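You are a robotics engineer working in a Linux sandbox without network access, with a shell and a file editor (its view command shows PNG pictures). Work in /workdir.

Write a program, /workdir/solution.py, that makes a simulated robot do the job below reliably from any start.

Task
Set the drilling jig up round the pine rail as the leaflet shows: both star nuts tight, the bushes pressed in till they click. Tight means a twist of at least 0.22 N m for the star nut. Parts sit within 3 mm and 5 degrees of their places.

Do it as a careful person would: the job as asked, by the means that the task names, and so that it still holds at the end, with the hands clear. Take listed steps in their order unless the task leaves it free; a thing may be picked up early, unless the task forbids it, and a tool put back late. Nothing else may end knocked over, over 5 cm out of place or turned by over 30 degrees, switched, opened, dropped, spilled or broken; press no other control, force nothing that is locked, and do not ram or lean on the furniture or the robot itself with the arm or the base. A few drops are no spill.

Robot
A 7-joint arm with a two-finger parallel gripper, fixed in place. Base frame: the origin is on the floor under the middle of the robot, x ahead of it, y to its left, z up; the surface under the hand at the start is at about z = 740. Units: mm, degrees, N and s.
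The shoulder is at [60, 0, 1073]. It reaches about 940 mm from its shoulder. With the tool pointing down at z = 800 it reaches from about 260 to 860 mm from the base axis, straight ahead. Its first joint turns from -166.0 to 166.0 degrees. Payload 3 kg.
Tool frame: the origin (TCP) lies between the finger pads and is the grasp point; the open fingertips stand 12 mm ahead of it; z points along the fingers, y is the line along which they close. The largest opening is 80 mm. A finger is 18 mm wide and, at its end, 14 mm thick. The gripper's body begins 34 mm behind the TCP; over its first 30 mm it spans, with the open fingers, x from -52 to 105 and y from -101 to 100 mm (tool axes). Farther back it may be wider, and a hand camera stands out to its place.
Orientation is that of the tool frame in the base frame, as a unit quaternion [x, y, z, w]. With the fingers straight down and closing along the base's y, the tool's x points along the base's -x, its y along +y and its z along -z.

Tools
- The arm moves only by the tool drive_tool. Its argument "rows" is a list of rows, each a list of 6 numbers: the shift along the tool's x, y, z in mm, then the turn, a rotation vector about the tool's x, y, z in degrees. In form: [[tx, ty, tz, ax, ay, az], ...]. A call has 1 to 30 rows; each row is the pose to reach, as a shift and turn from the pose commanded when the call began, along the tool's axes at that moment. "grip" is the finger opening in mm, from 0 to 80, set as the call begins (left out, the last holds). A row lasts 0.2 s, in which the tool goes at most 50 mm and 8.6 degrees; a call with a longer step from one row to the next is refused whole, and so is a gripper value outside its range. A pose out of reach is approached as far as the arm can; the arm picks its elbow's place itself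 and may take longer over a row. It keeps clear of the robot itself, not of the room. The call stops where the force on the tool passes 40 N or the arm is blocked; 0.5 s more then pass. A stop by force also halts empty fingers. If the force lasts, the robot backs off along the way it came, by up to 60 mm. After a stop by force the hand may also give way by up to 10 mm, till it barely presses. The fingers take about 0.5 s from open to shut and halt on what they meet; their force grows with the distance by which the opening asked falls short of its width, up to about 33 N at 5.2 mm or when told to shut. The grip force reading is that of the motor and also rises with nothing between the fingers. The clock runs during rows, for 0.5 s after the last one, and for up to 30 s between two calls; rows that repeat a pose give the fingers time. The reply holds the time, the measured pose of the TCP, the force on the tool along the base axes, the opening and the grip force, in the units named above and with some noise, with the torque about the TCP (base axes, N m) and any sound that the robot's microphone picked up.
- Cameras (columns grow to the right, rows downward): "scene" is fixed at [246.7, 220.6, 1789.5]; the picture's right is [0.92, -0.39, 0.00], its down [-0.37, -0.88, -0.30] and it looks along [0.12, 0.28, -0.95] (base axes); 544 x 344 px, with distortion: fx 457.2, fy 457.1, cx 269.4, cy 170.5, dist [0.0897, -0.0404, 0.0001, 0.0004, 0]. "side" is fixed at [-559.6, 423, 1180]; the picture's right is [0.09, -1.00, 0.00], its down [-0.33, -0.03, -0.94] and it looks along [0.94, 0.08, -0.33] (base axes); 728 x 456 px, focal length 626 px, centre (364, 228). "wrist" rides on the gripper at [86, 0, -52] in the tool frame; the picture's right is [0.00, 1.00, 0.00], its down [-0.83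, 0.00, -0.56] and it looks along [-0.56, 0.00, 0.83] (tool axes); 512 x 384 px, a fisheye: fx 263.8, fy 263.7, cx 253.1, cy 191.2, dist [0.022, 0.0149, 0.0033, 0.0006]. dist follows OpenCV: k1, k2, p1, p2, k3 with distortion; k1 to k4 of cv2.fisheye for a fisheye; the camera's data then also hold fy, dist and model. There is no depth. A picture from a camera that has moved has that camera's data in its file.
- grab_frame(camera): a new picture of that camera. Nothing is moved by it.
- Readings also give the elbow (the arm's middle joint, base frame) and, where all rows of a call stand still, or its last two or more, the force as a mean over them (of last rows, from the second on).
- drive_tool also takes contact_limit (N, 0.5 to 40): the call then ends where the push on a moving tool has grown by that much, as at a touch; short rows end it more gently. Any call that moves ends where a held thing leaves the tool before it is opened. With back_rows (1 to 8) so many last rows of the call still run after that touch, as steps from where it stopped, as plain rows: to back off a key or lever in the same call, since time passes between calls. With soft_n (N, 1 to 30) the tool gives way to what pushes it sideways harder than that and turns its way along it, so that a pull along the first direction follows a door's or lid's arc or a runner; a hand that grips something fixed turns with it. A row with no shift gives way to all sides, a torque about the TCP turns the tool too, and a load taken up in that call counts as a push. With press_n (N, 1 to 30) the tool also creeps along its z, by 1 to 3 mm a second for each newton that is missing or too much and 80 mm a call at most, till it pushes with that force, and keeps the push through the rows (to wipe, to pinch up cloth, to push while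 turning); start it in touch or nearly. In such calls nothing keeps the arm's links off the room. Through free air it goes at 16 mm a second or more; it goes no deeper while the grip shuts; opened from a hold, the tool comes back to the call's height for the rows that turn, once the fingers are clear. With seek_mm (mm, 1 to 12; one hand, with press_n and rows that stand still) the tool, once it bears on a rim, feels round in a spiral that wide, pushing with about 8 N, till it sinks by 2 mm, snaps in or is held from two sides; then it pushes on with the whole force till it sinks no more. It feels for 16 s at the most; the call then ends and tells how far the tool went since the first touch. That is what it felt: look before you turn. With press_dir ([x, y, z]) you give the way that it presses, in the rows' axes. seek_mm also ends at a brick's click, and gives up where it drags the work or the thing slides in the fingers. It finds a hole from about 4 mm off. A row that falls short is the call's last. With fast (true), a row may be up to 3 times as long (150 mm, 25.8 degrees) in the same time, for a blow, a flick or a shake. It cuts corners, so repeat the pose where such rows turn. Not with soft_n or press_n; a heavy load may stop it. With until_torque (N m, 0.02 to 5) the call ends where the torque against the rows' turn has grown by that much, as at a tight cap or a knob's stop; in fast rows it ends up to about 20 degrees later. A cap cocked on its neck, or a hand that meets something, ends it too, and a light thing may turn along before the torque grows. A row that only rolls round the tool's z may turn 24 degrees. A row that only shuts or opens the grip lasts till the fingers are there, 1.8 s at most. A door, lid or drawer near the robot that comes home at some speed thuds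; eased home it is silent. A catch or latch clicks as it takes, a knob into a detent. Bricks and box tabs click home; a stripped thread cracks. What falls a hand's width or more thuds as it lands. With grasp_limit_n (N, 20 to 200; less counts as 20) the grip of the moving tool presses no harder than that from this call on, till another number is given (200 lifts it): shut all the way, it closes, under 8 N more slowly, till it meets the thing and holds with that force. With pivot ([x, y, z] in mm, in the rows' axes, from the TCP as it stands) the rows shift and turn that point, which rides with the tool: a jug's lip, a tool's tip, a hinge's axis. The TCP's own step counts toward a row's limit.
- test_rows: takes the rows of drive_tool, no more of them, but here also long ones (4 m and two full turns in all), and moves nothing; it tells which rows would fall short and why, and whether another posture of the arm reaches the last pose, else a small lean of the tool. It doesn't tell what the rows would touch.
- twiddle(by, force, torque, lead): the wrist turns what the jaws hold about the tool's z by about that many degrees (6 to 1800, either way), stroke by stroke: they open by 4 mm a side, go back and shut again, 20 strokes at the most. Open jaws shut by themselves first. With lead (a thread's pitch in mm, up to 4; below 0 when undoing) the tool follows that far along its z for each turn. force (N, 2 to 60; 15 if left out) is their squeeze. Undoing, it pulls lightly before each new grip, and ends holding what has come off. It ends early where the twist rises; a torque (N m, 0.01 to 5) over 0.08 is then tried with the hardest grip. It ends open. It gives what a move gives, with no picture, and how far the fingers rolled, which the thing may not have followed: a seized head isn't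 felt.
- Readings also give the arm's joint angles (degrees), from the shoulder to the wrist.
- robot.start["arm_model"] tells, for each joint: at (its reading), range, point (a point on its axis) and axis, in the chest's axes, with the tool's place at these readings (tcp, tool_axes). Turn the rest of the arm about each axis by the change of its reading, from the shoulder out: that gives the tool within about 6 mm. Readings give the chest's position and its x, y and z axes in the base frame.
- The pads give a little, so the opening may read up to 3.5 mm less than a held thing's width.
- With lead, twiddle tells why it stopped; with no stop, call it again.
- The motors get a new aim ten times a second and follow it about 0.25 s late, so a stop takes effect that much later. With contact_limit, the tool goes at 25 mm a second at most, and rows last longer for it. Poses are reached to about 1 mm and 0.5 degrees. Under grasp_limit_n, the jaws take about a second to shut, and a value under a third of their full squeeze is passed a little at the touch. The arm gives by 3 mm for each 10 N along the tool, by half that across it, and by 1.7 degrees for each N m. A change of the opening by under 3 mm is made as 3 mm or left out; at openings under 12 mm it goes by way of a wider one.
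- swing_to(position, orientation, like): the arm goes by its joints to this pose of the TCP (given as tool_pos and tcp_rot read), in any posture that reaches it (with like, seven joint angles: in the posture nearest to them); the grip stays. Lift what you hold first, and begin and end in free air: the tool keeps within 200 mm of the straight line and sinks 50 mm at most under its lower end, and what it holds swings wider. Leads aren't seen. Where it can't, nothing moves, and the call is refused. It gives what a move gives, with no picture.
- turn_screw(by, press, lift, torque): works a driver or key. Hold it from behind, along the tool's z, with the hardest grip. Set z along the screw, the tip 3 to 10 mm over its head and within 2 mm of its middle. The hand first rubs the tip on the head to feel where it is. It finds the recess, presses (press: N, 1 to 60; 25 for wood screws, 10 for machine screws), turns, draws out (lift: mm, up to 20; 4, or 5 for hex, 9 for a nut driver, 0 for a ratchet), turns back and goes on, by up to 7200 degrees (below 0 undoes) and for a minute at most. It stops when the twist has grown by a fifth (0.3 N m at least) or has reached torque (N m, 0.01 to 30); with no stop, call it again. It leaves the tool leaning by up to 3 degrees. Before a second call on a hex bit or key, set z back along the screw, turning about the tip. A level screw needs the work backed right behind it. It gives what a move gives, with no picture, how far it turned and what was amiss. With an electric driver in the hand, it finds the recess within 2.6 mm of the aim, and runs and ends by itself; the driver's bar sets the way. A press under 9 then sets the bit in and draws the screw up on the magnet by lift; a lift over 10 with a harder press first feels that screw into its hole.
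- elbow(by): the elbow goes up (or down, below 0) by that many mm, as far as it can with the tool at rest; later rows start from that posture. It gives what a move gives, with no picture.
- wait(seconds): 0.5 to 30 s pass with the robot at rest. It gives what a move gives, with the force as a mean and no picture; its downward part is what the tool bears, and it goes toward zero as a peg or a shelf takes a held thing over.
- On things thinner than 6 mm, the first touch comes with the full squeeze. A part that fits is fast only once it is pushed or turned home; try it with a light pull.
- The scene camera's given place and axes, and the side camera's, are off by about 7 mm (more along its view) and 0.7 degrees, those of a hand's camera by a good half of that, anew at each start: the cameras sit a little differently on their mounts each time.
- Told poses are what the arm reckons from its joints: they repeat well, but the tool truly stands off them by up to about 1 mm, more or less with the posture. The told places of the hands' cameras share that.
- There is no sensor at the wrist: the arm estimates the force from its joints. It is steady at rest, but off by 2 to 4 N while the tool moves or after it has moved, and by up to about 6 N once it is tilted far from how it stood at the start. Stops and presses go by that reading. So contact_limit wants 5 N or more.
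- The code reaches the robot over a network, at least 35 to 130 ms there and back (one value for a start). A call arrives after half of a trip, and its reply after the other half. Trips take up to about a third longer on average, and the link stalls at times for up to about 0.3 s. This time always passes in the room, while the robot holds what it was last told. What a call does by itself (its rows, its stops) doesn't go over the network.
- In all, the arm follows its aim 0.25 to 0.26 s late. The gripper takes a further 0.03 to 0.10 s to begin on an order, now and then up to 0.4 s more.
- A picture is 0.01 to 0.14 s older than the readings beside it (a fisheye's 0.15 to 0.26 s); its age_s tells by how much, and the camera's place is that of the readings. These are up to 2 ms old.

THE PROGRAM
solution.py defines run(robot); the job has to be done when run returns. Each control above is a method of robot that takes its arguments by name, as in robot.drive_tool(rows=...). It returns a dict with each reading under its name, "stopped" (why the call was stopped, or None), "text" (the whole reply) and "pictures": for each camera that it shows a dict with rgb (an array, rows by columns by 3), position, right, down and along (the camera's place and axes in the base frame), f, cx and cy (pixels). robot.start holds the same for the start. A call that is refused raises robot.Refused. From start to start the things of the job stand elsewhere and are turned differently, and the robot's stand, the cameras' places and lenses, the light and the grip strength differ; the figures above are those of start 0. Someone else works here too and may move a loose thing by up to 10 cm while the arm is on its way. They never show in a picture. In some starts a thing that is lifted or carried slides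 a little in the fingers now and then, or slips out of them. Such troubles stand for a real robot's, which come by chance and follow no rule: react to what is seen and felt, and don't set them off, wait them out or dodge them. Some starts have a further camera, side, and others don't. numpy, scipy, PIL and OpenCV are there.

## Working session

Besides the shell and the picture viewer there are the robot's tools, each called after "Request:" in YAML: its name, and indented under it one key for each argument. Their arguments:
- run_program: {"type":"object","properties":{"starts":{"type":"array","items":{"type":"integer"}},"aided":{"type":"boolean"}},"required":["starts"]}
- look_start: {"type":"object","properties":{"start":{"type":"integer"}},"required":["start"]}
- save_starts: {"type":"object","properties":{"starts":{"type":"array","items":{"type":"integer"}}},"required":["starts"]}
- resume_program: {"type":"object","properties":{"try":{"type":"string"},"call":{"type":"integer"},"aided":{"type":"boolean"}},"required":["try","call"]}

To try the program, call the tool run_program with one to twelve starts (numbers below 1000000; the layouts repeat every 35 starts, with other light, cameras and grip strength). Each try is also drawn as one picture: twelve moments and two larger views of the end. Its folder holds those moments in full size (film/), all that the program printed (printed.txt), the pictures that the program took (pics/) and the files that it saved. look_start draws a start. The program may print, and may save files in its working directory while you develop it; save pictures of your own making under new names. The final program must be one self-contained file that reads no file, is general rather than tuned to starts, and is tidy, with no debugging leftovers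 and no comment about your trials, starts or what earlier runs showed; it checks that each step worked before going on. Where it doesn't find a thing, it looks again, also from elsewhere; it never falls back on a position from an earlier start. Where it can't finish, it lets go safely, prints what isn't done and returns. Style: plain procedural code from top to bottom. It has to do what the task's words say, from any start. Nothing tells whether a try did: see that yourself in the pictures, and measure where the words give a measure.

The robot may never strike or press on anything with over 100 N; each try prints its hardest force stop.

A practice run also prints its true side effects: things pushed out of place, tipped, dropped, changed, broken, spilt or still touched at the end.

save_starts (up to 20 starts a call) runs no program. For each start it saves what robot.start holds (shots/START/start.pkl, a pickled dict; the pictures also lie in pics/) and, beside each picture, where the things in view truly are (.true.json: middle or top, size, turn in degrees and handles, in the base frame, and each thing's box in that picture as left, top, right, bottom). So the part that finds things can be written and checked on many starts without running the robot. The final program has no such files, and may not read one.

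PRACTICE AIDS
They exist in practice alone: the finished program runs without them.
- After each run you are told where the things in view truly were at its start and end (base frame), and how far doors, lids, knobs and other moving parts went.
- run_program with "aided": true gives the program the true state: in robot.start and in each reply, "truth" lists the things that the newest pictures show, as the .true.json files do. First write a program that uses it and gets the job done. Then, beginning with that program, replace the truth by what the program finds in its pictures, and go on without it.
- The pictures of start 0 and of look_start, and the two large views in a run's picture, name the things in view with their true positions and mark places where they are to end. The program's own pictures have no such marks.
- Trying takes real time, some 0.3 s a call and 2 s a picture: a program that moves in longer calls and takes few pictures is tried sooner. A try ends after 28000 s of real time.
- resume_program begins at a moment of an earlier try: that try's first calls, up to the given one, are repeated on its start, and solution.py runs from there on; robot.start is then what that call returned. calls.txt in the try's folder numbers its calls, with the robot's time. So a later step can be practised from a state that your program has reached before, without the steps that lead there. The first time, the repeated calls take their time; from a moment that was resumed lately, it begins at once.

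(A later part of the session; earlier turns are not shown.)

View /workdir/dev/m_scene_0.png

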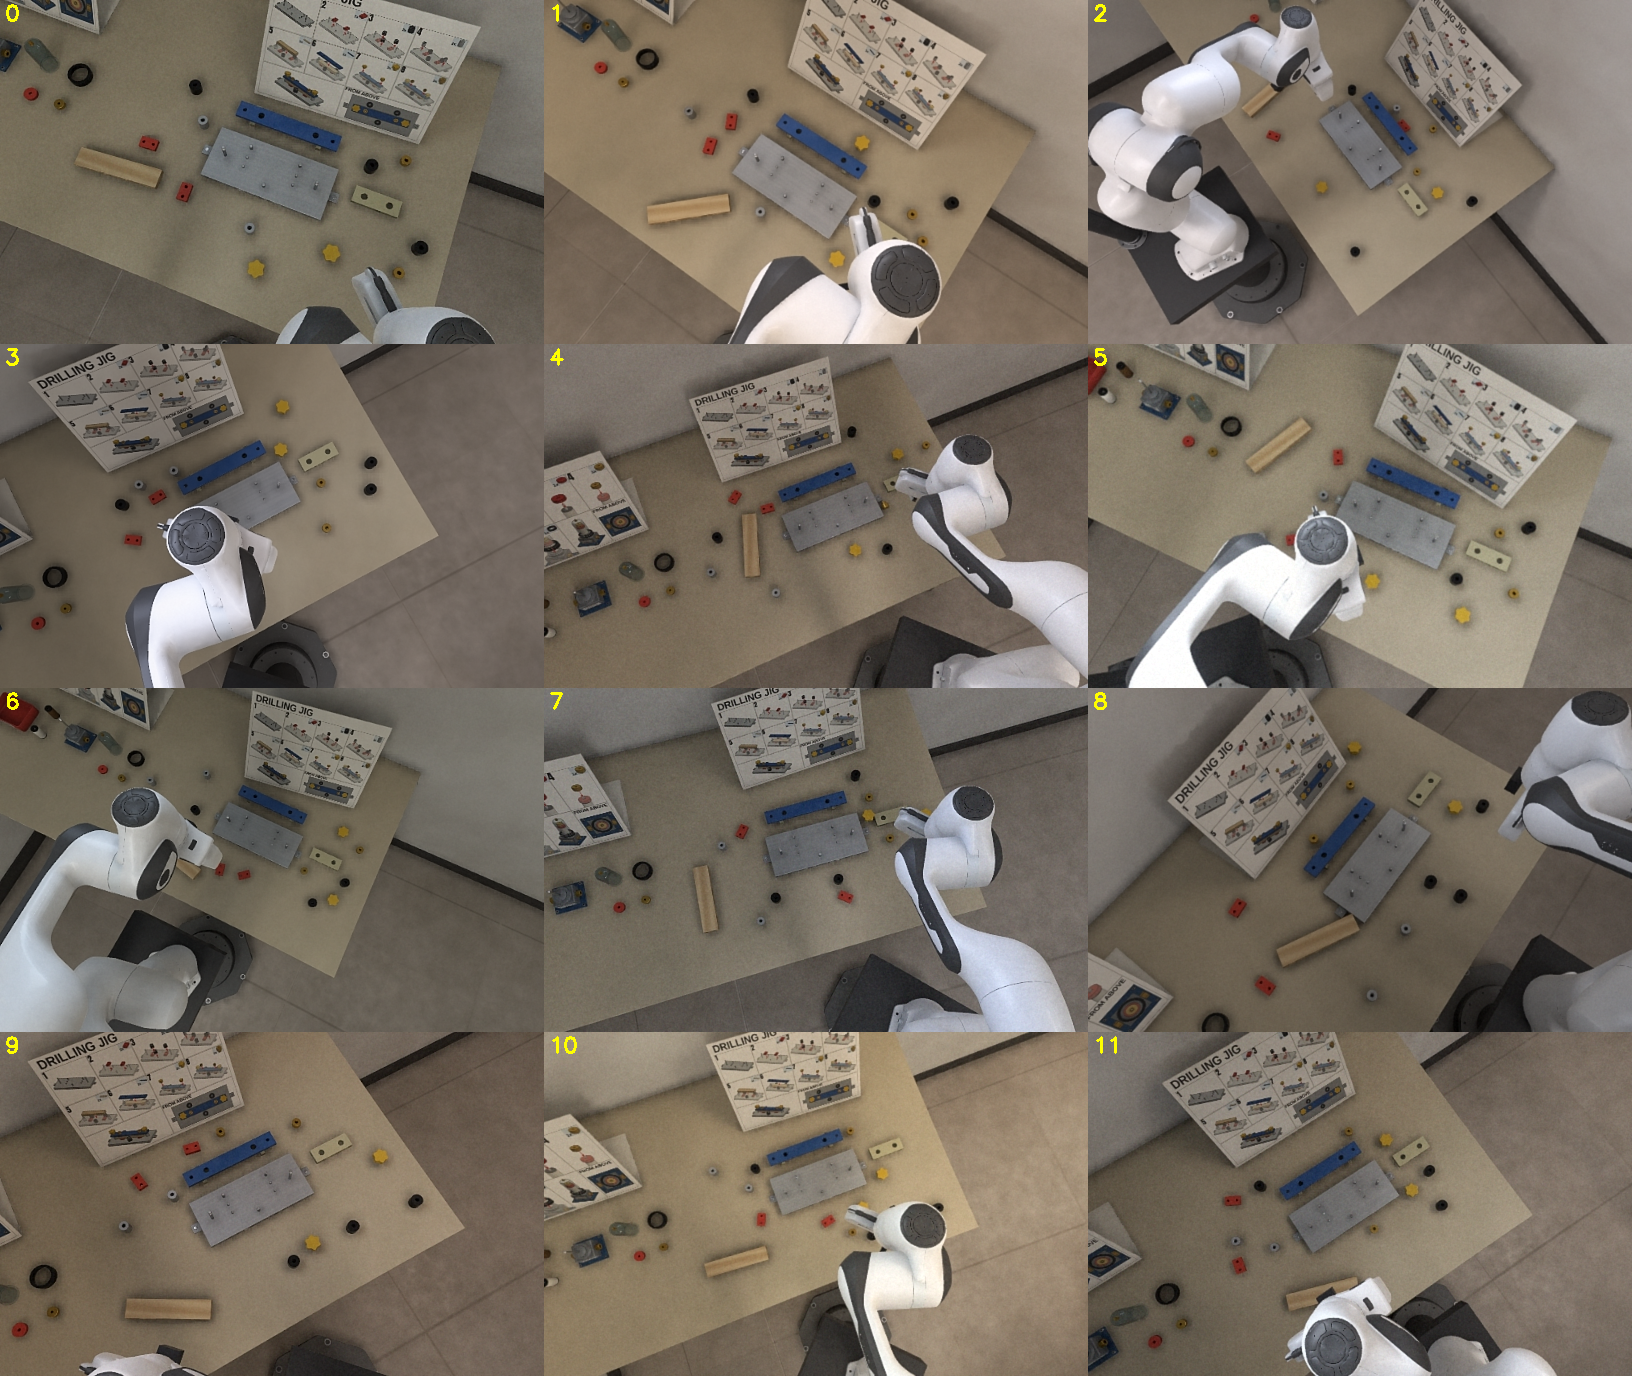

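View /workdir/dev/m_scene_1.png

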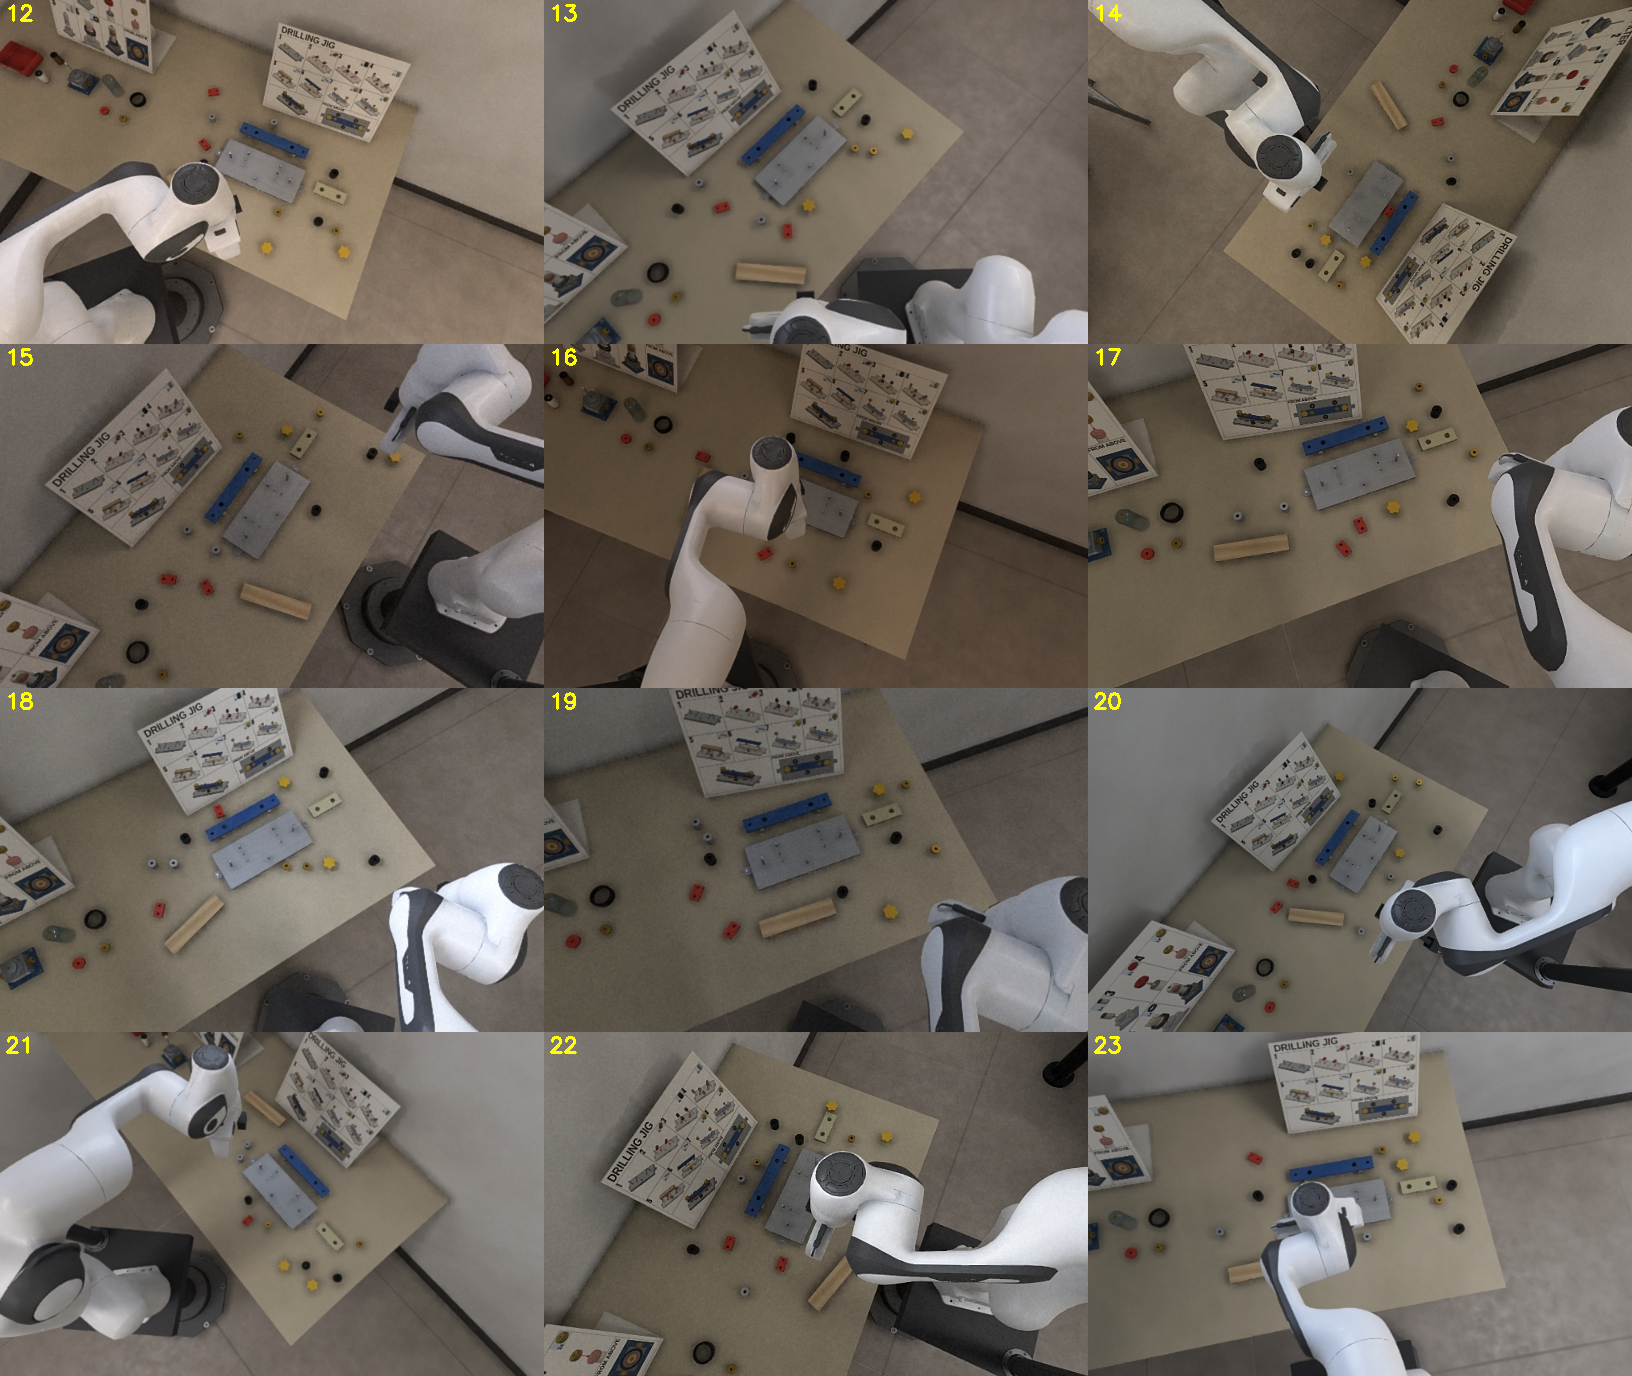

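View /workdir/dev/m_scene_2.png

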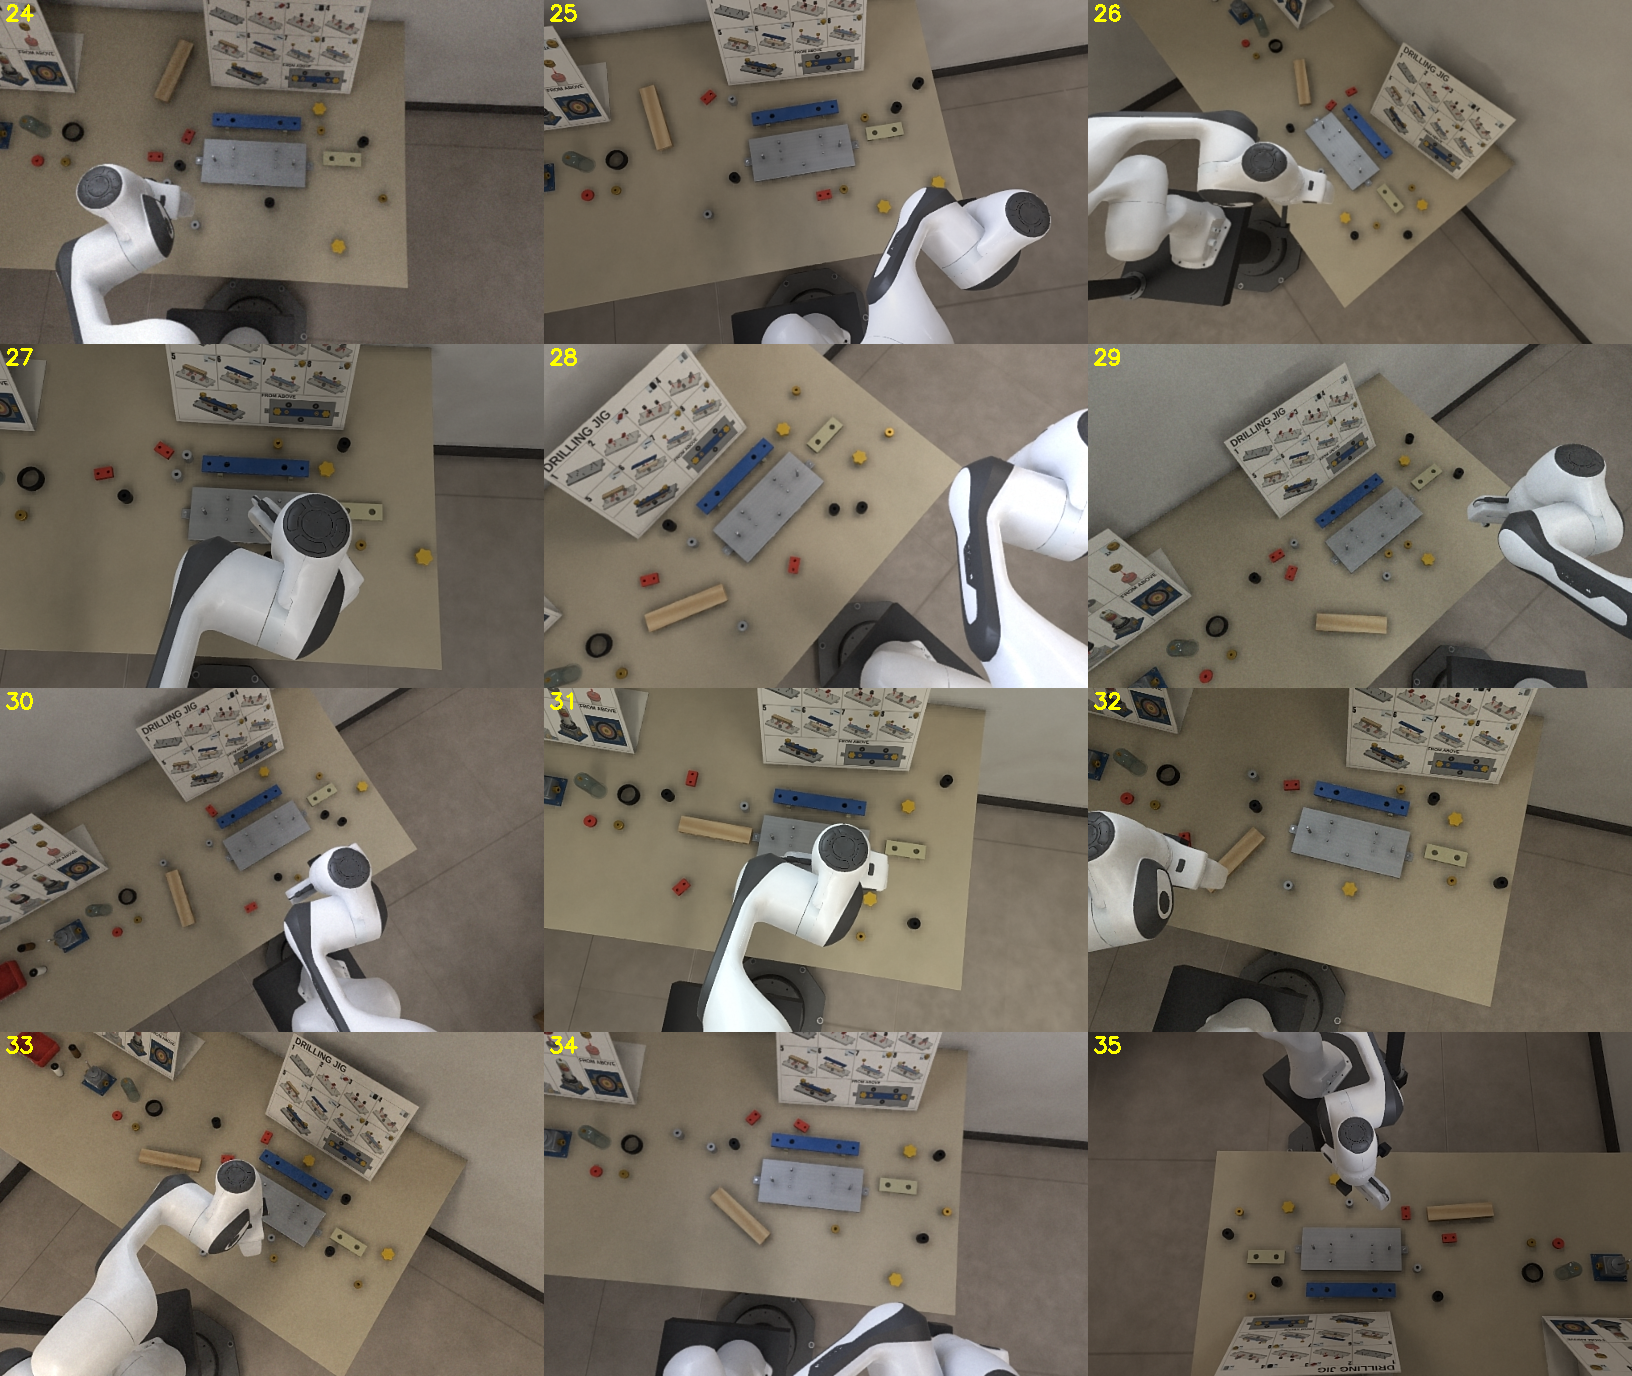

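```bash
cd /workdir; cat > dev/lay.py <<'E'
import pickle,json,numpy as np
import matplotlib
E
python3 dev/lay.py; python3 -c "import torch" ; python3 -c "import sklearn"; python3 -c "import numba";  python3 -c "import mujoco"; which gcc g++; python3 --version; pip list 2>/dev/null | head -40
python3 - <<'E'
import pickle,json,numpy as np,cv2
M=np.full((900,1500,3),255,np.uint8)
col={'rest pad':(0,0,255),'round locating stop':(0,0,0),'pine rail blank':(100,170,220),'spacer sleeve':(150,150,150),'drill plate':(200,80,0),'drill bush':(0,140,200),'star nut':(0,220,255)}
mx=0
for s in range(35):
    th={}
    for c in ('scene','wrist','side'):
        for t in json.load(open(f'/workdir/shots/{s}/pics/000_{c}.true.json'))['things']:
            th[(t['name'],tuple(t['centre']))]=t
    pl=[t for t in th.values() if t['name']=='drill plate'][0]
    a=np.radians(pl['yaw']);R=np.array([[np.cos(a),-np.sin(a)],[np.sin(a),np.cos(a)]])
    o=np.array(pl['centre'][:2])
    rb=R.T@(np.array([60,0])-o)
    cv2.putText(M,str(s),(int(750+rb[0]),int(200-rb[1])),0,0.4,(255,0,255))
    rs=[]
    for t in th.values():
        if t['name'] not in col: print(s,t);continue
        p=R.T@(np.array(t['centre'][:2])-o)
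        rs.append(np.hypot(t['centre'][0]-60,t['centre'][1]))
        if t['tilt']: print(s,t)
        box=cv2.boxPoints(((750+p[0],200-p[1]),t['size'][:2],-(t['yaw']-pl['yaw'])))
        if t['name'] in('rest pad','pine rail blank','drill plate'): cv2.polylines(M,[box.astype(int)],True,col[t['name']],1)
        else: cv2.circle(M,(int(750+p[0]),int(200-p[1])),int(t['size'][0]/2),col[t['name']],1)
    P=np.array([t['centre'][:2] for t in th.values()]);D=np.linalg.norm(P[:,None]-P[None],axis=2)+np.eye(len(P))*1e3
    print(s,'robot',rb.round(),'reach',round(min(rs)),round(max(rs)),'mind',D.min().round())
for x in range(-700,701,100): cv2.putText(M,str(x),(750+x,12),0,0.4,(0,0,0));cv2.line(M,(750+x,0),(750+x,900),(225,225,225))
for y in range(-600,201,100): cv2.putText(M,str(y),(0,200-y),0,0.4,(0,0,0));cv2.line(M,(0,200-y),(1500,200-y),(225,225,225))
cv2.imwrite('/workdir/dev/lay.png',M)
E
```

```text
Python 3.13.15
0 robot [ 147. -713.] reach 382 830 mind 75.0
1 robot [ 247. -713.] reach 499 871 mind 68.0
2 robot [   5. -645.] reach 335 786 mind 50.0
3 robot [-153. -713.] reach 424 876 mind 53.0
4 {'name': 'drill bush', 'centre': [470.0, 380.0, 752.0], 'size': [24.0, 24.0, 23.0], 'yaw': 134.0, 'tilt': 90, 'foot_top_z': [735.0, 768.0], 'box': [421, 243, 436, 252]}
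4 robot [ 147. -713.] reach 425 875 mind 99.0
5 robot [-153. -713.] reach 351 868 mind 78.0
6 robot [ -45. -645.] reach 353 740 mind 69.0
7 robot [ 147. -713.] reach 421 789 mind 57.0
8 robot [ -45. -645.] reach 319 832 mind 71.0
9 robot [  -3. -713.] reach 394 808 mind 66.0
10 robot [ -52. -762.] reach 436 833 mind 64.0
11 robot [   5. -645.] reach 397 760 mind 68.0
12 robot [-153. -713.] reach 400 817 mind 63.0
13 robot [ -52. -713.] reach 469 819 mind 60.0
14 robot [ -45. -645.] reach 407 758 mind 44.0
15 robot [ 105. -695.] reach 418 888 mind 70.0
16 robot [  47. -763.] reach 442 839 mind 59.0
17 robot [  -3. -762.] reach 462 882 mind 80.0
18 robot [-103. -712.] reach 505 829 mind 64.0
19 robot [ -52. -713.] reach 402 794 mind 58.0
20 robot [ 155. -645.] reach 338 849 mind 75.0
21 robot [  -3. -713.] reach 421 831 mind 63.0
22 robot [ -45. -645.] reach 362 796 mind 71.0
23 robot [   5. -645.] reach 418 764 mind 64.0
24 robot [   5. -645.] reach 369 836 mind 62.0
25 robot [ -45. -645.] reach 396 804 mind 59.0
26 robot [ -87. -663.] reach 348 769 mind 69.0
27 robot [ -52. -713.] reach 369 825 mind 55.0
28 robot [ -95. -645.] reach 365 798 mind 74.0
29 robot [  -2. -763.] reach 459 871 mind 64.0
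30 robot [ -95. -645.] reach 339 759 mind 67.0
31 robot [ -95. -645.] reach 362 879 mind 82.0
32 {'name': 'thumb nut', 'centre': [557.0, 395.0, 747.0], 'size': [25.0, 25.0, 15.0], 'yaw': -90.0, 'tilt': 0, 'foot_top_z': [740.0, 755.0], 'box': [218, 193, 229, 202]}
32 robot [-145. -645.] reach 368 769 mind 80.0
33 robot [  -3. -713.] reach 354 792 mind 61.0
34 robot [-145. -645.] reach 414 829 mind 66.0Traceback (most recent call last):
  File "/workdir/dev/lay.py", line 2, in <module>
    import matplotlib
ModuleNotFoundError: No module named 'matplotlib'
Traceback (most recent call last):
  File "<string>", line 1, in <module>
    import torch
ModuleNotFoundError: No module named 'torch'
Traceback (most recent call last):
  File "<string>", line 1, in <module>
    import sklearn
ModuleNotFoundError: No module named 'sklearn'
Traceback (most recent call last):
  File "<string>", line 1, in <module>
    import numba
ModuleNotFoundError: No module named 'numba'
which: no gcc in (/usr/local/sbin:/usr/local/bin:/usr/sbin:/usr/bin:/sbin:/bin)
which: no g++ in (/usr/local/sbin:/usr/local/bin:/usr/sbin:/usr/bin:/sbin:/bin)
```

View /workdir/dev/lay.png

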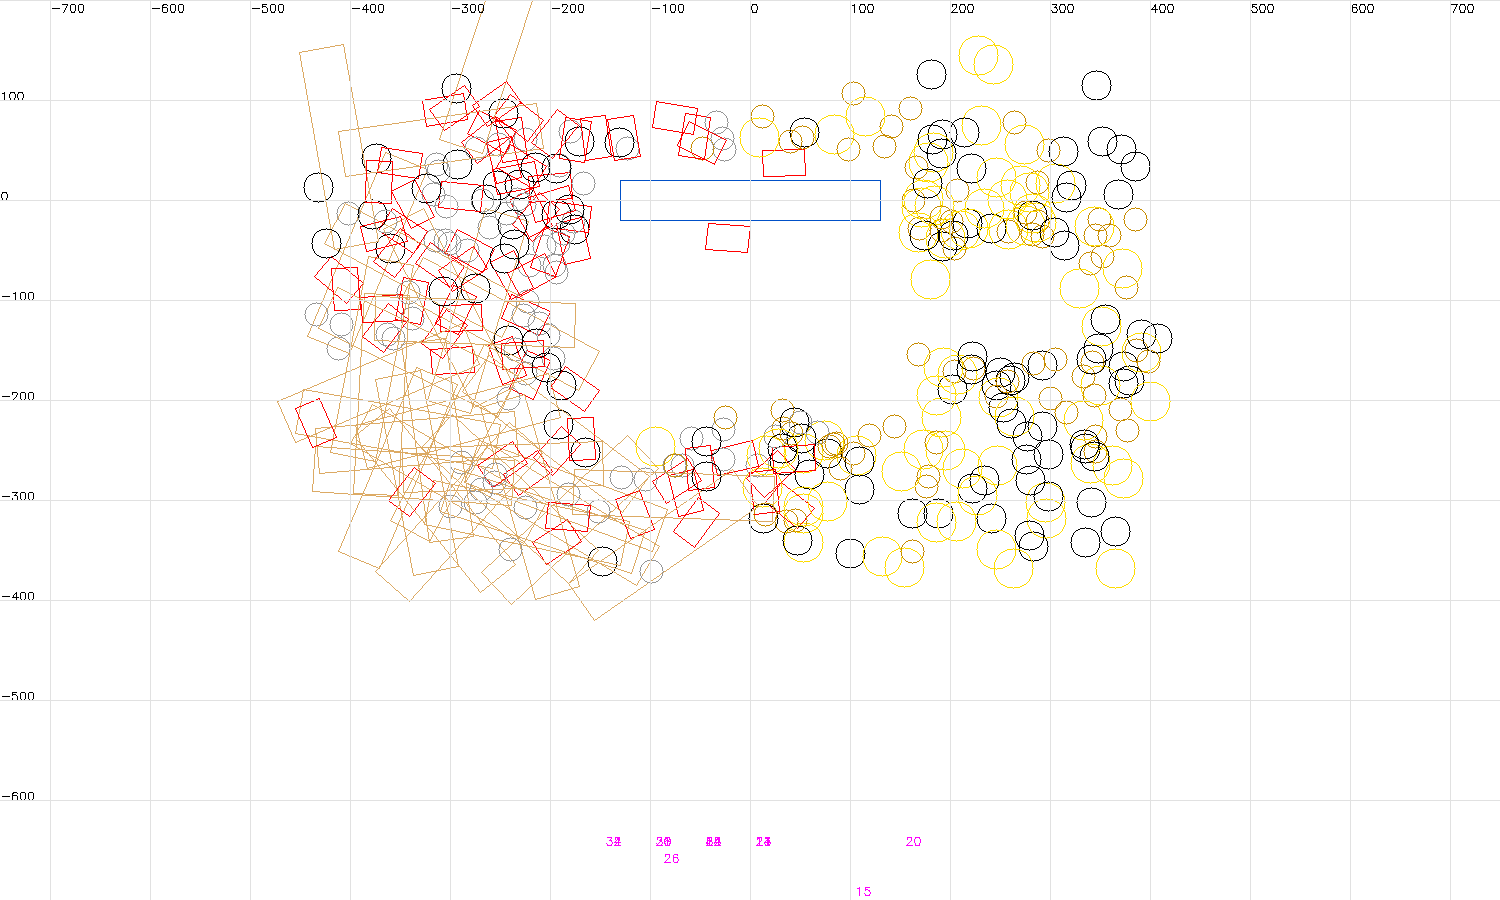

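```bash
cd /workdir; cat > dev/xlib.py <<'E'
import pickle, json, time
import numpy as np, cv2
from scipy.spatial.transform import Rotation as Rot
S = {}
def note(r):
    S['r'] = r
    S['p'] = np.array(r['tool_pos'], float); S['R'] = Rot.from_quat(r['tcp_rot']).as_matrix()
    return r
def down(yaw, tilt=0):
    # yaw: heading of the camera's view (tool -x); tilt>0 leans the fingers along that heading
    return Rot.from_euler('z', yaw, degrees=True).as_matrix() @ Rot.from_euler('y', 180 - tilt, degrees=True).as_matrix()
def go(robot, p, R, step=40, **kw):
    p = np.array(p, float)
    for it in range(4):
        d = S['R'].T @ (p - S['p']); w = Rot.from_matrix(S['R'].T @ R).as_rotvec(degrees=True)
        n = int(max(1, np.ceil(np.linalg.norm(d) / step), np.ceil(np.linalg.norm(w) / 8)))
        rows = [list(map(float, np.r_[d, w] * (k + 1) / n)) for k in range(min(n, 30))]
        r = note(robot.drive_tool(rows=rows, **kw))
        if n <= 30 or r['stopped']: break
    print('go', p.round(1), '->', r['tool_pos'], r['stopped'], r['joint angles'])
    return r
def campose(target, dist, heading, pitch):
    # camera looks at target along heading, pitched down by pitch
    R = down(heading, 90 - pitch - 34.2)
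    al = R @ np.array([-0.5622, 0, 0.827])
    return np.array(target) - dist * al - R @ np.array([86, 0, -52]), R
def snap(robot, name, cam='wrist'):
    r = robot.grab_frame(camera=cam)
    pickle.dump(r, open(name + '.pkl', 'wb'))
    return r
E
cat > dev/x1.py <<'E'
def run(robot):
    note(robot.start)
    print(robot.start.keys(), robot.start['truth'])
    r = go(robot, [520, 5, 1000], down(0))
    print(r.keys(), r['text'], list(r['pictures']))
    r = snap(robot, 'a'); print(r.keys(), r['text'])
    for i, (y, z) in enumerate([(-45, 880), (55, 920), (-145, 920), (55, 830), (-145, 830)]):
        p, R = campose([860 + (z - 880) * 0.45, y, z], 260 if i == 0 else 190, 0, 28)
        go(robot, p, R); snap(robot, 'leaf%d' % i)
    go(robot, [560, 5, 950], down(0))
    for i, (y, d, pitch) in enumerate([(5, 230, 85), (80, 170, 56), (-70, 170, 56), (-240, 170, 56)]):
        p, R = campose([600, y, 760], d, 0, pitch)
        go(robot, p, R); snap(robot, 'jig%d' % i)
    snap(robot, 'sc', 'scene'); snap(robot, 'sd', 'side')
    r = robot.test_rows(rows=[[-500, 0, 0, 0, 0, 0]]); print(r)
E
cat dev/xlib.py dev/x1.py > solution.py
python3 - <<'E'
import pickle,json,numpy as np
for s in range(35):
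    st=pickle.load(open(f'/workdir/shots/{s}/start.pkl','rb'))
    th={}
    for c in ('scene','wrist','side'):
        for t in json.load(open(f'/workdir/shots/{s}/pics/000_{c}.true.json'))['things']:
            th[(t['name'],tuple(t['centre']))]=t
    print(s,st['chest position'],st['arm_model']['point'][0],[(t['name'].split()[-1],round(np.hypot(t['centre'][0]-60,t['centre'][1]))) for t in th.values() if np.hypot(t['centre'][0]-60,t['centre'][1])>785])
E
```

```text
0 [0.1, 0.1, 1072.9] [60.0, 0.0, 0.0] [('stop', 830)]
1 [-0.1, -0.0, 1072.8] [60.0, 0.0, 0.0] [('pad', 801), ('stop', 871), ('sleeve', 834), ('nut', 795)]
2 [-0.1, 0.0, 1073.0] [60.0, 0.0, 0.0] [('stop', 786)]
3 [-0.0, 0.0, 1072.9] [60.0, 0.0, 0.0] [('nut', 876)]
4 [0.0, 0.0, 1073.2] [60.0, 0.0, 0.0] [('pad', 875), ('stop', 839), ('stop', 835), ('sleeve', 794)]
5 [-0.1, -0.0, 1073.1] [60.0, 0.0, 0.0] [('stop', 868), ('bush', 795)]
6 [0.1, -0.0, 1073.1] [60.0, 0.0, 0.0] []
7 [-0.1, 0.1, 1073.2] [60.0, 0.0, 0.0] [('sleeve', 789)]
8 [0.0, -0.0, 1072.9] [60.0, 0.0, 0.0] [('nut', 832)]
9 [-0.1, 0.0, 1073.1] [60.0, 0.0, 0.0] [('pad', 808), ('pad', 798), ('bush', 796)]
10 [0.3, 0.1, 1073.1] [60.0, 0.0, 0.0] [('sleeve', 833), ('bush', 792)]
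11 [-0.1, -0.0, 1072.9] [60.0, 0.0, 0.0] []
12 [-0.1, -0.1, 1073.0] [60.0, 0.0, 0.0] [('pad', 817), ('stop', 790)]
13 [-0.0, 0.1, 1073.0] [60.0, 0.0, 0.0] [('stop', 793), ('stop', 819), ('sleeve', 796)]
14 [-0.0, -0.1, 1073.2] [60.0, 0.0, 0.0] []
15 [-0.2, -0.1, 1073.0] [60.0, 0.0, 0.0] [('pad', 820), ('stop', 888), ('sleeve', 788), ('bush', 789)]
16 [-0.1, -0.3, 1072.9] [60.0, 0.0, 0.0] [('stop', 830), ('stop', 839), ('nut', 822)]
17 [-0.1, 0.1, 1072.8] [60.0, 0.0, 0.0] [('stop', 799), ('stop', 805), ('bush', 882)]
18 [0.0, -0.1, 1073.0] [60.0, 0.0, 0.0] [('stop', 829), ('nut', 801)]
19 [0.1, 0.2, 1073.1] [60.0, 0.0, 0.0] [('sleeve', 794), ('bush', 793)]
20 [0.0, -0.2, 1072.9] [60.0, 0.0, 0.0] [('pad', 849), ('pad', 794), ('nut', 793)]
21 [0.1, -0.1, 1073.0] [60.0, 0.0, 0.0] [('blank', 831)]
22 [0.1, -0.0, 1073.1] [60.0, 0.0, 0.0] [('stop', 796)]
23 [-0.0, 0.0, 1073.1] [60.0, 0.0, 0.0] []
24 [0.0, 0.1, 1073.2] [60.0, 0.0, 0.0] [('blank', 836)]
25 [0.0, -0.1, 1073.1] [60.0, 0.0, 0.0] [('stop', 804), ('blank', 788)]
26 [-0.1, 0.0, 1072.9] [60.0, 0.0, 0.0] []
27 [0.0, -0.1, 1073.0] [60.0, 0.0, 0.0] [('stop', 825)]
28 [0.0, 0.0, 1073.0] [60.0, 0.0, 0.0] [('bush', 798)]
29 [0.1, -0.0, 1073.0] [60.0, 0.0, 0.0] [('pad', 819), ('stop', 871), ('stop', 838), ('sleeve', 790), ('nut', 791)]
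30 [-0.1, -0.1, 1073.2] [60.0, 0.0, 0.0] []
31 [0.1, -0.0, 1072.9] [60.0, 0.0, 0.0] [('stop', 879)]
32 [0.1, -0.1, 1073.0] [60.0, 0.0, 0.0] []
33 [-0.1, 0.1, 1072.9] [60.0, 0.0, 0.0] [('pad', 790), ('stop', 792)]
34 [0.1, -0.0, 1073.0] [60.0, 0.0, 0.0] [('stop', 829)]
```

Request:
run_program:
  starts: [2]
  aided: true

```text
start 2: the program ran to its end; ended at 18 s after 24 calls; force stops 0; side effects: none; picture: runs/004_start2/film.png
truly, at the start (base frame, mm): rest pad middle [742.0, -29.0, 746.0], turned -178.0 degrees; rest pad middle [363.0, 198.0, 746.0], turned 33.0 degrees; round locating stop middle [756.0, -366.0, 753.0], turned 15.0 degrees; round locating stop middle [359.0, -278.0, 753.0], turned 62.0 degrees; round locating stop middle [676.0, 181.0, 753.0], turned 17.0 degrees; pine rail blank middle [432.0, 338.0, 750.0], turned -169.0 degrees; spacer sleeve middle [756.0, 31.0, 756.0], turned 91.0 degrees; spacer sleeve middle [581.0, 414.0, 756.0], turned -87.0 degrees; drill plate middle [705.0, 5.0, 759.0], turned -90.0 degrees; drill bush middle [675.0, -186.0, 751.0], turned 126.0 degrees; drill bush middle [812.0, -98.0, 751.0], turned -19.0 degrees; star nut middle [683.0, -281.0, 754.0], turned -86.0 degrees; star nut middle [392.0, -48.0, 754.0], turned 133.0 degrees
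truly, at the end (base frame, mm): rest pad middle [742.0, -29.0, 746.0], turned -178.0 degrees; rest pad middle [363.0, 198.0, 746.0], turned 33.0 degrees; round locating stop middle [756.0, -366.0, 753.0], turned 15.0 degrees; round locating stop middle [359.0, -278.0, 753.0], turned 62.0 degrees; round locating stop middle [676.0, 181.0, 753.0], turned 17.0 degrees; pine rail blank middle [432.0, 338.0, 750.0], turned -169.0 degrees; spacer sleeve middle [756.0, 31.0, 756.0], turned 91.0 degrees; spacer sleeve middle [581.0, 414.0, 756.0], turned -87.0 degrees; drill plate middle [705.0, 5.0, 759.0], turned -90.0 degrees; drill bush middle [675.0, -186.0, 751.0], turned 126.0 degrees; drill bush middle [812.0, -98.0, 751.0], turned -19.0 degrees; star nut middle [683.0, -281.0, 754.0], turned -86.0 degrees; star nut middle [392.0, -48.0, 754.0], turned 133.0 degrees; jig leaflet middle [943.0, 12.0, 873.0], turned -90.0 degrees
 -69.1, 848.3] None [-0.7, 19.4, -6.4, 130.0, 4.5, 31.2, -10.8]
go [ 590.7 -240.   848.6] -> [590.1, -240.2, 849.3] None [-15.0, 25.2, -9.3, 120.4, 6.9, 34.9, -29.4]
{'stopped': None, 'text': 'would fall short: row 1 (row 1: the arm is stretched; short by 260.0 mm and 0.0 degrees; no clear posture reaches the last pose from here)', 'would fall short': 'row 1 (row 1: the arm is stretched; short by 260.0 mm and 0.0 degrees; no clear posture reaches the last pose from here)', 'truth': [{'name': 'rest pad', 'centre': [742.0, -29.0, 746.0], 'size': [26.0, 42.0, 12.0], 'yaw': -178.0, 'tilt': 0, 'foot_top_z': [740.0, 752.0]}, {'name': 'rest pad', 'centre': [363.0, 198.0, 746.0], 'size': [26.0, 42.0, 12.0], 'yaw': 33.0, 'tilt': 0, 'foot_top_z': [740.0, 752.0]}, {'name': 'round locating stop', 'centre': [756.0, -366.0, 753.0], 'size': [30.0, 30.0, 27.0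], 'yaw': 15.0, 'tilt': 0, 'foot_top_z': [740.0, 767.0]}, {'name': 'round locating stop', 'centre': [359.0, -278.0, 753.0], 'size': [30.0, 30.0, 27.0], 'yaw': 62.0, 'tilt': 0, 'foot_top_z': [740.0, 767.0]}, {'name': 'round locating stop', 'centre': [676.0, 181.0, 753.0], 'size': [30.0, 30.0, 27.0], 'yaw': 17.0, 'tilt': 0, 'foot_top_z': [740.0, 767.0]}, {'name': 'pine rail blank', 'centre': [432.0, 338.0, 750.0], 'size': [200.0, 45.0, 20.0], 'yaw': -169.0, 'tilt': 0, 'foot_top_z': [740.0, 760.0]}, {'name': 'spacer sleeve', 'centre': [756.0, 31.0, 756.0], 'size': [24.0, 24.0, 32.0], 'yaw': 91.0, 'tilt': 0, 'foot_top_z': [740.0, 772.0]}, {'name': 'spacer sleeve', 'centre': [581.0, 414.0, 756.0], 'size': [24.0, 24.0, 32.0], 'yaw': -87.0, 'tilt': 0, 'foot_top_z': [740.0, 772.0]}, {'name': 'drill plate', 'centre': [705.0, 5.0, 759.0], 'size': [260.0, 40.0, 10.0], 'yaw': -90.0, 'tilt': 0, 'foot_top_z': [754.0, 764.0]}, {'name': 'drill bush', 'centre': [675.0, -186.0, 751.0], 'size': [24.0, 24.0, 23.0], 'yaw': 126.0, 'tilt': 0, 'foot_top_z': [740.0, 763.0]}, {'name': 'drill bush', 'centre': [812.0, -98.0, 751.0], 'size': [24.0, 24.0, 23.0], 'yaw': -19.0, 'tilt': 0, 'foot_top_z': [740.0, 763.0]}, {'name': 'star nut', 'centre': [683.0, -281.0, 754.0], 'size': [40.0, 36.0, 28.0], 'yaw': -86.0, 'tilt': 0, 'foot_top_z': [740.0, 768.0]}, {'name': 'star nut', 'centre': [392.0, -48.0, 754.0], 'size': [40.0, 36.0, 28.0], 'yaw': 133.0, 'tilt': 0, 'foot_top_z': [740.0, 768.0]}, {'name': 'jig leaflet', 'centre': [943.0, 12.0, 873.0], 'size': [420.0, 193.0, 265.0], 'yaw': -90.0, 'tilt': 0, 'foot_top_z': [740.0, 1005.0]}], 'pictures': {}}
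```

```bash
cd /workdir; ls -R runs/004_start2 | head -80; cut -c1-900 runs/004_start2/printed.txt | head -60; cat runs/004_start2/calls.txt | cut -c1-200 | head
```

```text
runs/004_start2:
a.pkl
calls.txt
film
film.png
jig0.pkl
jig1.pkl
jig2.pkl
jig3.pkl
leaf0.pkl
leaf1.pkl
leaf2.pkl
leaf3.pkl
leaf4.pkl
pics
printed.txt
sc.pkl
sd.pkl
solution.py

runs/004_start2/film:
00_0s.png
01_0s.png
02_7s.png
03_7s.png
04_12s.png
05_12s.png
06_18s.png
07_18s.png
08_18s.png
09_18s.png
10_18s.png
11_18s.png

runs/004_start2/pics:
000_scene.json
000_scene.png
000_side.json
000_side.png
000_wrist.json
000_wrist.png
002_wrist.json
002_wrist.png
004_wrist.json
004_wrist.png
006_wrist.json
006_wrist.png
009_wrist.json
009_wrist.png
011_wrist.json
011_wrist.png
013_wrist.json
013_wrist.png
017_wrist.json
017_wrist.png
019_wrist.json
019_wrist.png
021_wrist.json
021_wrist.png
024_wrist.json
024_wrist.png
025_scene.json
025_scene.png
026_side.json
026_side.png
dict_keys(['stopped', 'text', 'time', 'tool_pos', 'tcp_rot', 'ft_force', 'torque', 'gripper_width', 'gripper_force', 'joint angles', 'elbow', 'chest position', 'chest axes', 'truth', 'pictures', 'arm_model']) [{'name': 'rest pad', 'centre': [742.0, -29.0, 746.0], 'size': [26.0, 42.0, 12.0], 'yaw': -178.0, 'tilt': 0, 'foot_top_z': [740.0, 752.0]}, {'name': 'rest pad', 'centre': [363.0, 198.0, 746.0], 'size': [26.0, 42.0, 12.0], 'yaw': 33.0, 'tilt': 0, 'foot_top_z': [740.0, 752.0]}, {'name': 'round locating stop', 'centre': [756.0, -366.0, 753.0], 'size': [30.0, 30.0, 27.0], 'yaw': 15.0, 'tilt': 0, 'foot_top_z': [740.0, 767.0]}, {'name': 'round locating stop', 'centre': [359.0, -278.0, 753.0], 'size': [30.0, 30.0, 27.0], 'yaw': 62.0, 'tilt': 0, 'foot_top_z': [740.0, 767.0]}, {'name': 'round locating stop', 'centre': [676.0, 181.0, 753.0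], 'size': [30.0, 30.0, 27.0], 'yaw': 17.0, 'tilt': 0,
go [ 520.    5. 1000.] -> [519.7, 5.2, 1000.4] None [10.8, -9.7, -10.1, 140.8, -2.1, 48.8, 2.0]
dict_keys(['stopped', 'text', 'time', 'tool_pos', 'tcp_rot', 'ft_force', 'torque', 'gripper_width', 'gripper_force', 'joint angles', 'elbow', "joints allow a turn about the tool's z of", 'chest position', 'chest axes', 'truth', 'pictures']) time: 1.6
tool_pos: [519.7, 5.2, 1000.4]
tcp_rot: [-0.002, 1.0, 0.002, 0.0]
ft_force: [-0.5, 0.9, 0.5]
torque: [-0.3, -0.01, -0.14]
gripper_width: 80.0
gripper_force: 0.0
joint angles: [10.8, -9.7, -10.1, 140.8, -2.1, 48.8, 2.0]
elbow: [88.9, -9.0, 1398.1]
joints allow a turn about the tool's z of: [120.0, -250.0]
chest position: [-0.1, 0.0, 1073.0]
chest axes: [[1.0, 0.0, 0.0], [0.0, 1.0, 0.0], [0.0, 0.0, 1.0]] []
dict_keys(['stopped', 'text', 'taken', 'truth', 'pictures']) taken
go [730.7 -45.  996.1] -> [730.2, -46.6, 995.7] None [5.2, 16.7, -8.9, 118.5, 11.4, 17.4, -12.5]
go [ 810.6   55.  1003.3] -> [811.3, 55.5, 1003.1] None [14.1, 28.9, -10.8, 98.5, 5.5, 25.4, 1.5]
go [ 810.6 -145.  1003.3] -> [810.0, -144.6, 1003.0] None [-7.6, 30.5, -4.1, 94.9, 15.6, 28.0, -22.9]
go [770.1  55.  913.3] -> [770.8, 54.0, 913.5] None [16.3, 31.5, -11.5, 110.0, 11.2, 11.5, -2.5]
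go [ 770.1 -145.   913.3] -> [768.9, -144.6, 912.3] None [-12.1, 32.5, 1.5, 106.4, 17.6, 14.7, -26.7]
go [560.   5. 950.] -> [558.9, 4.2, 950.0] None [6.6, 1.7, -6.0, 136.3, -0.3, 41.9, 0.6]
go [629.6   5.  901.8] -> [630.4, 5.4, 901.1] None [4.8, 32.9, -5.2, 94.9, 2.9, 81.7, -1.5]
go [590.7  80.  848.6] -> [591.0, 79.6, 849.6] None [11.9, 19.3, -3.3, 129.9, 2.3, 31.2, 7.0]
go [590.7 -70.  848.6] -> [591.5, -69.1, 848.3] None [-0.7, 19.4, -6.4, 130.0, 4.5, 31.2, -10.8]
go [ 590.7 -240.   848.6] -> [590.1, -240.2, 849.3] None [-15.0, 25.2, -9.3, 120.4, 6.9, 34.9, -29.4]
{'stopped': None, 'text': 'would fall short: row 1 (row 1: the arm is stretched; short by 260.0 mm and 0.0 degrees; no clear posture reaches the last pose from here)', 'would fall short': 'row 1 (row 1: the arm is stretched; short by 260.0 mm and 0.0 degrees; no clear posture reaches the last pose from here)', 'truth': [{'name': 'rest pad', 'centre': [742.0, -29.0, 746.0], 'size': [26.0, 42.0, 12.0], 'yaw': -178.0, 'tilt': 0, 'foot_top_z': [740.0, 752.0]}, {'name': 'rest pad', 'centre': [363.0, 198.0, 746.0], 'size': [26.0, 42.0, 12.0], 'yaw': 33.0, 'tilt': 0, 'foot_top_z': [740.0, 752.0]}, {'name': 'round locating stop', 'centre': [756.0, -366.0, 753.0], 'size': [30.0, 30.0, 27.0], 'yaw': 15.0, 'tilt': 0, 'foot_top_z': [740.0, 767.0]}, {'name': 'round locating stop', 'centre': [359.0, -278.0, 753.0], 'size': [30.0, 30.0, 27.0], 'yaw': 62.0, 'tilt': 0, 'foot_top_z': [740.0, 767.0]}, {'na
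1 1.6 s drive_tool
2 1.6 s grab_frame
3 3.5 s drive_tool
4 3.6 s grab_frame
5 5.0 s drive_tool
6 5.0 s grab_frame
7 6.8 s drive_tool
8 6.8 s grab_frame
9 8.6 s drive_tool
10 8.6 s grab_frame
```

```bash
cd /workdir; cat > dev/tile.py <<'E'
import sys,cv2,numpy as np
# tile.py out cols scale [crop x0,y0,x1,y1|-] files
out,cols,sc,crop=sys.argv[1],int(sys.argv[2]),float(sys.argv[3]),sys.argv[4]
ims=[]
for f in sys.argv[5:]:
    im=cv2.imread(f)
    if crop!='-':
        x0,y0,x1,y1=map(int,crop.split(','));im=im[y0:y1,x0:x1]
    im=cv2.resize(im,None,fx=sc,fy=sc,interpolation=cv2.INTER_CUBIC if sc>=1 else cv2.INTER_AREA)
    cv2.putText(im,f.split('/')[-1][:-4],(3,14),0,0.45,(255,0,255),1)
    ims.append(im)
H=max(i.shape[0] for i in ims);W=max(i.shape[1] for i in ims);rows=-(-len(ims)//cols)
M=np.zeros((H*rows,W*cols,3),np.uint8)
for j,im in enumerate(ims): M[(j//cols)*H:(j//cols)*H+im.shape[0],(j%cols)*W:(j%cols)*W+im.shape[1]]=im
cv2.imwrite(out,M)
E
P=runs/004_start2/pics; python3 dev/tile.py dev/t.png 2 2 60,30,460,330 $P/006_wrist.png $P/009_wrist.png $P/011_wrist.png $P/013_wrist.png;  python3 dev/tile.py dev/t2.png 2 1.6 - $P/017_wrist.png $P/019_wrist.png $P/021_wrist.png $P/024_wrist.png
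```

```text
(no output)
```

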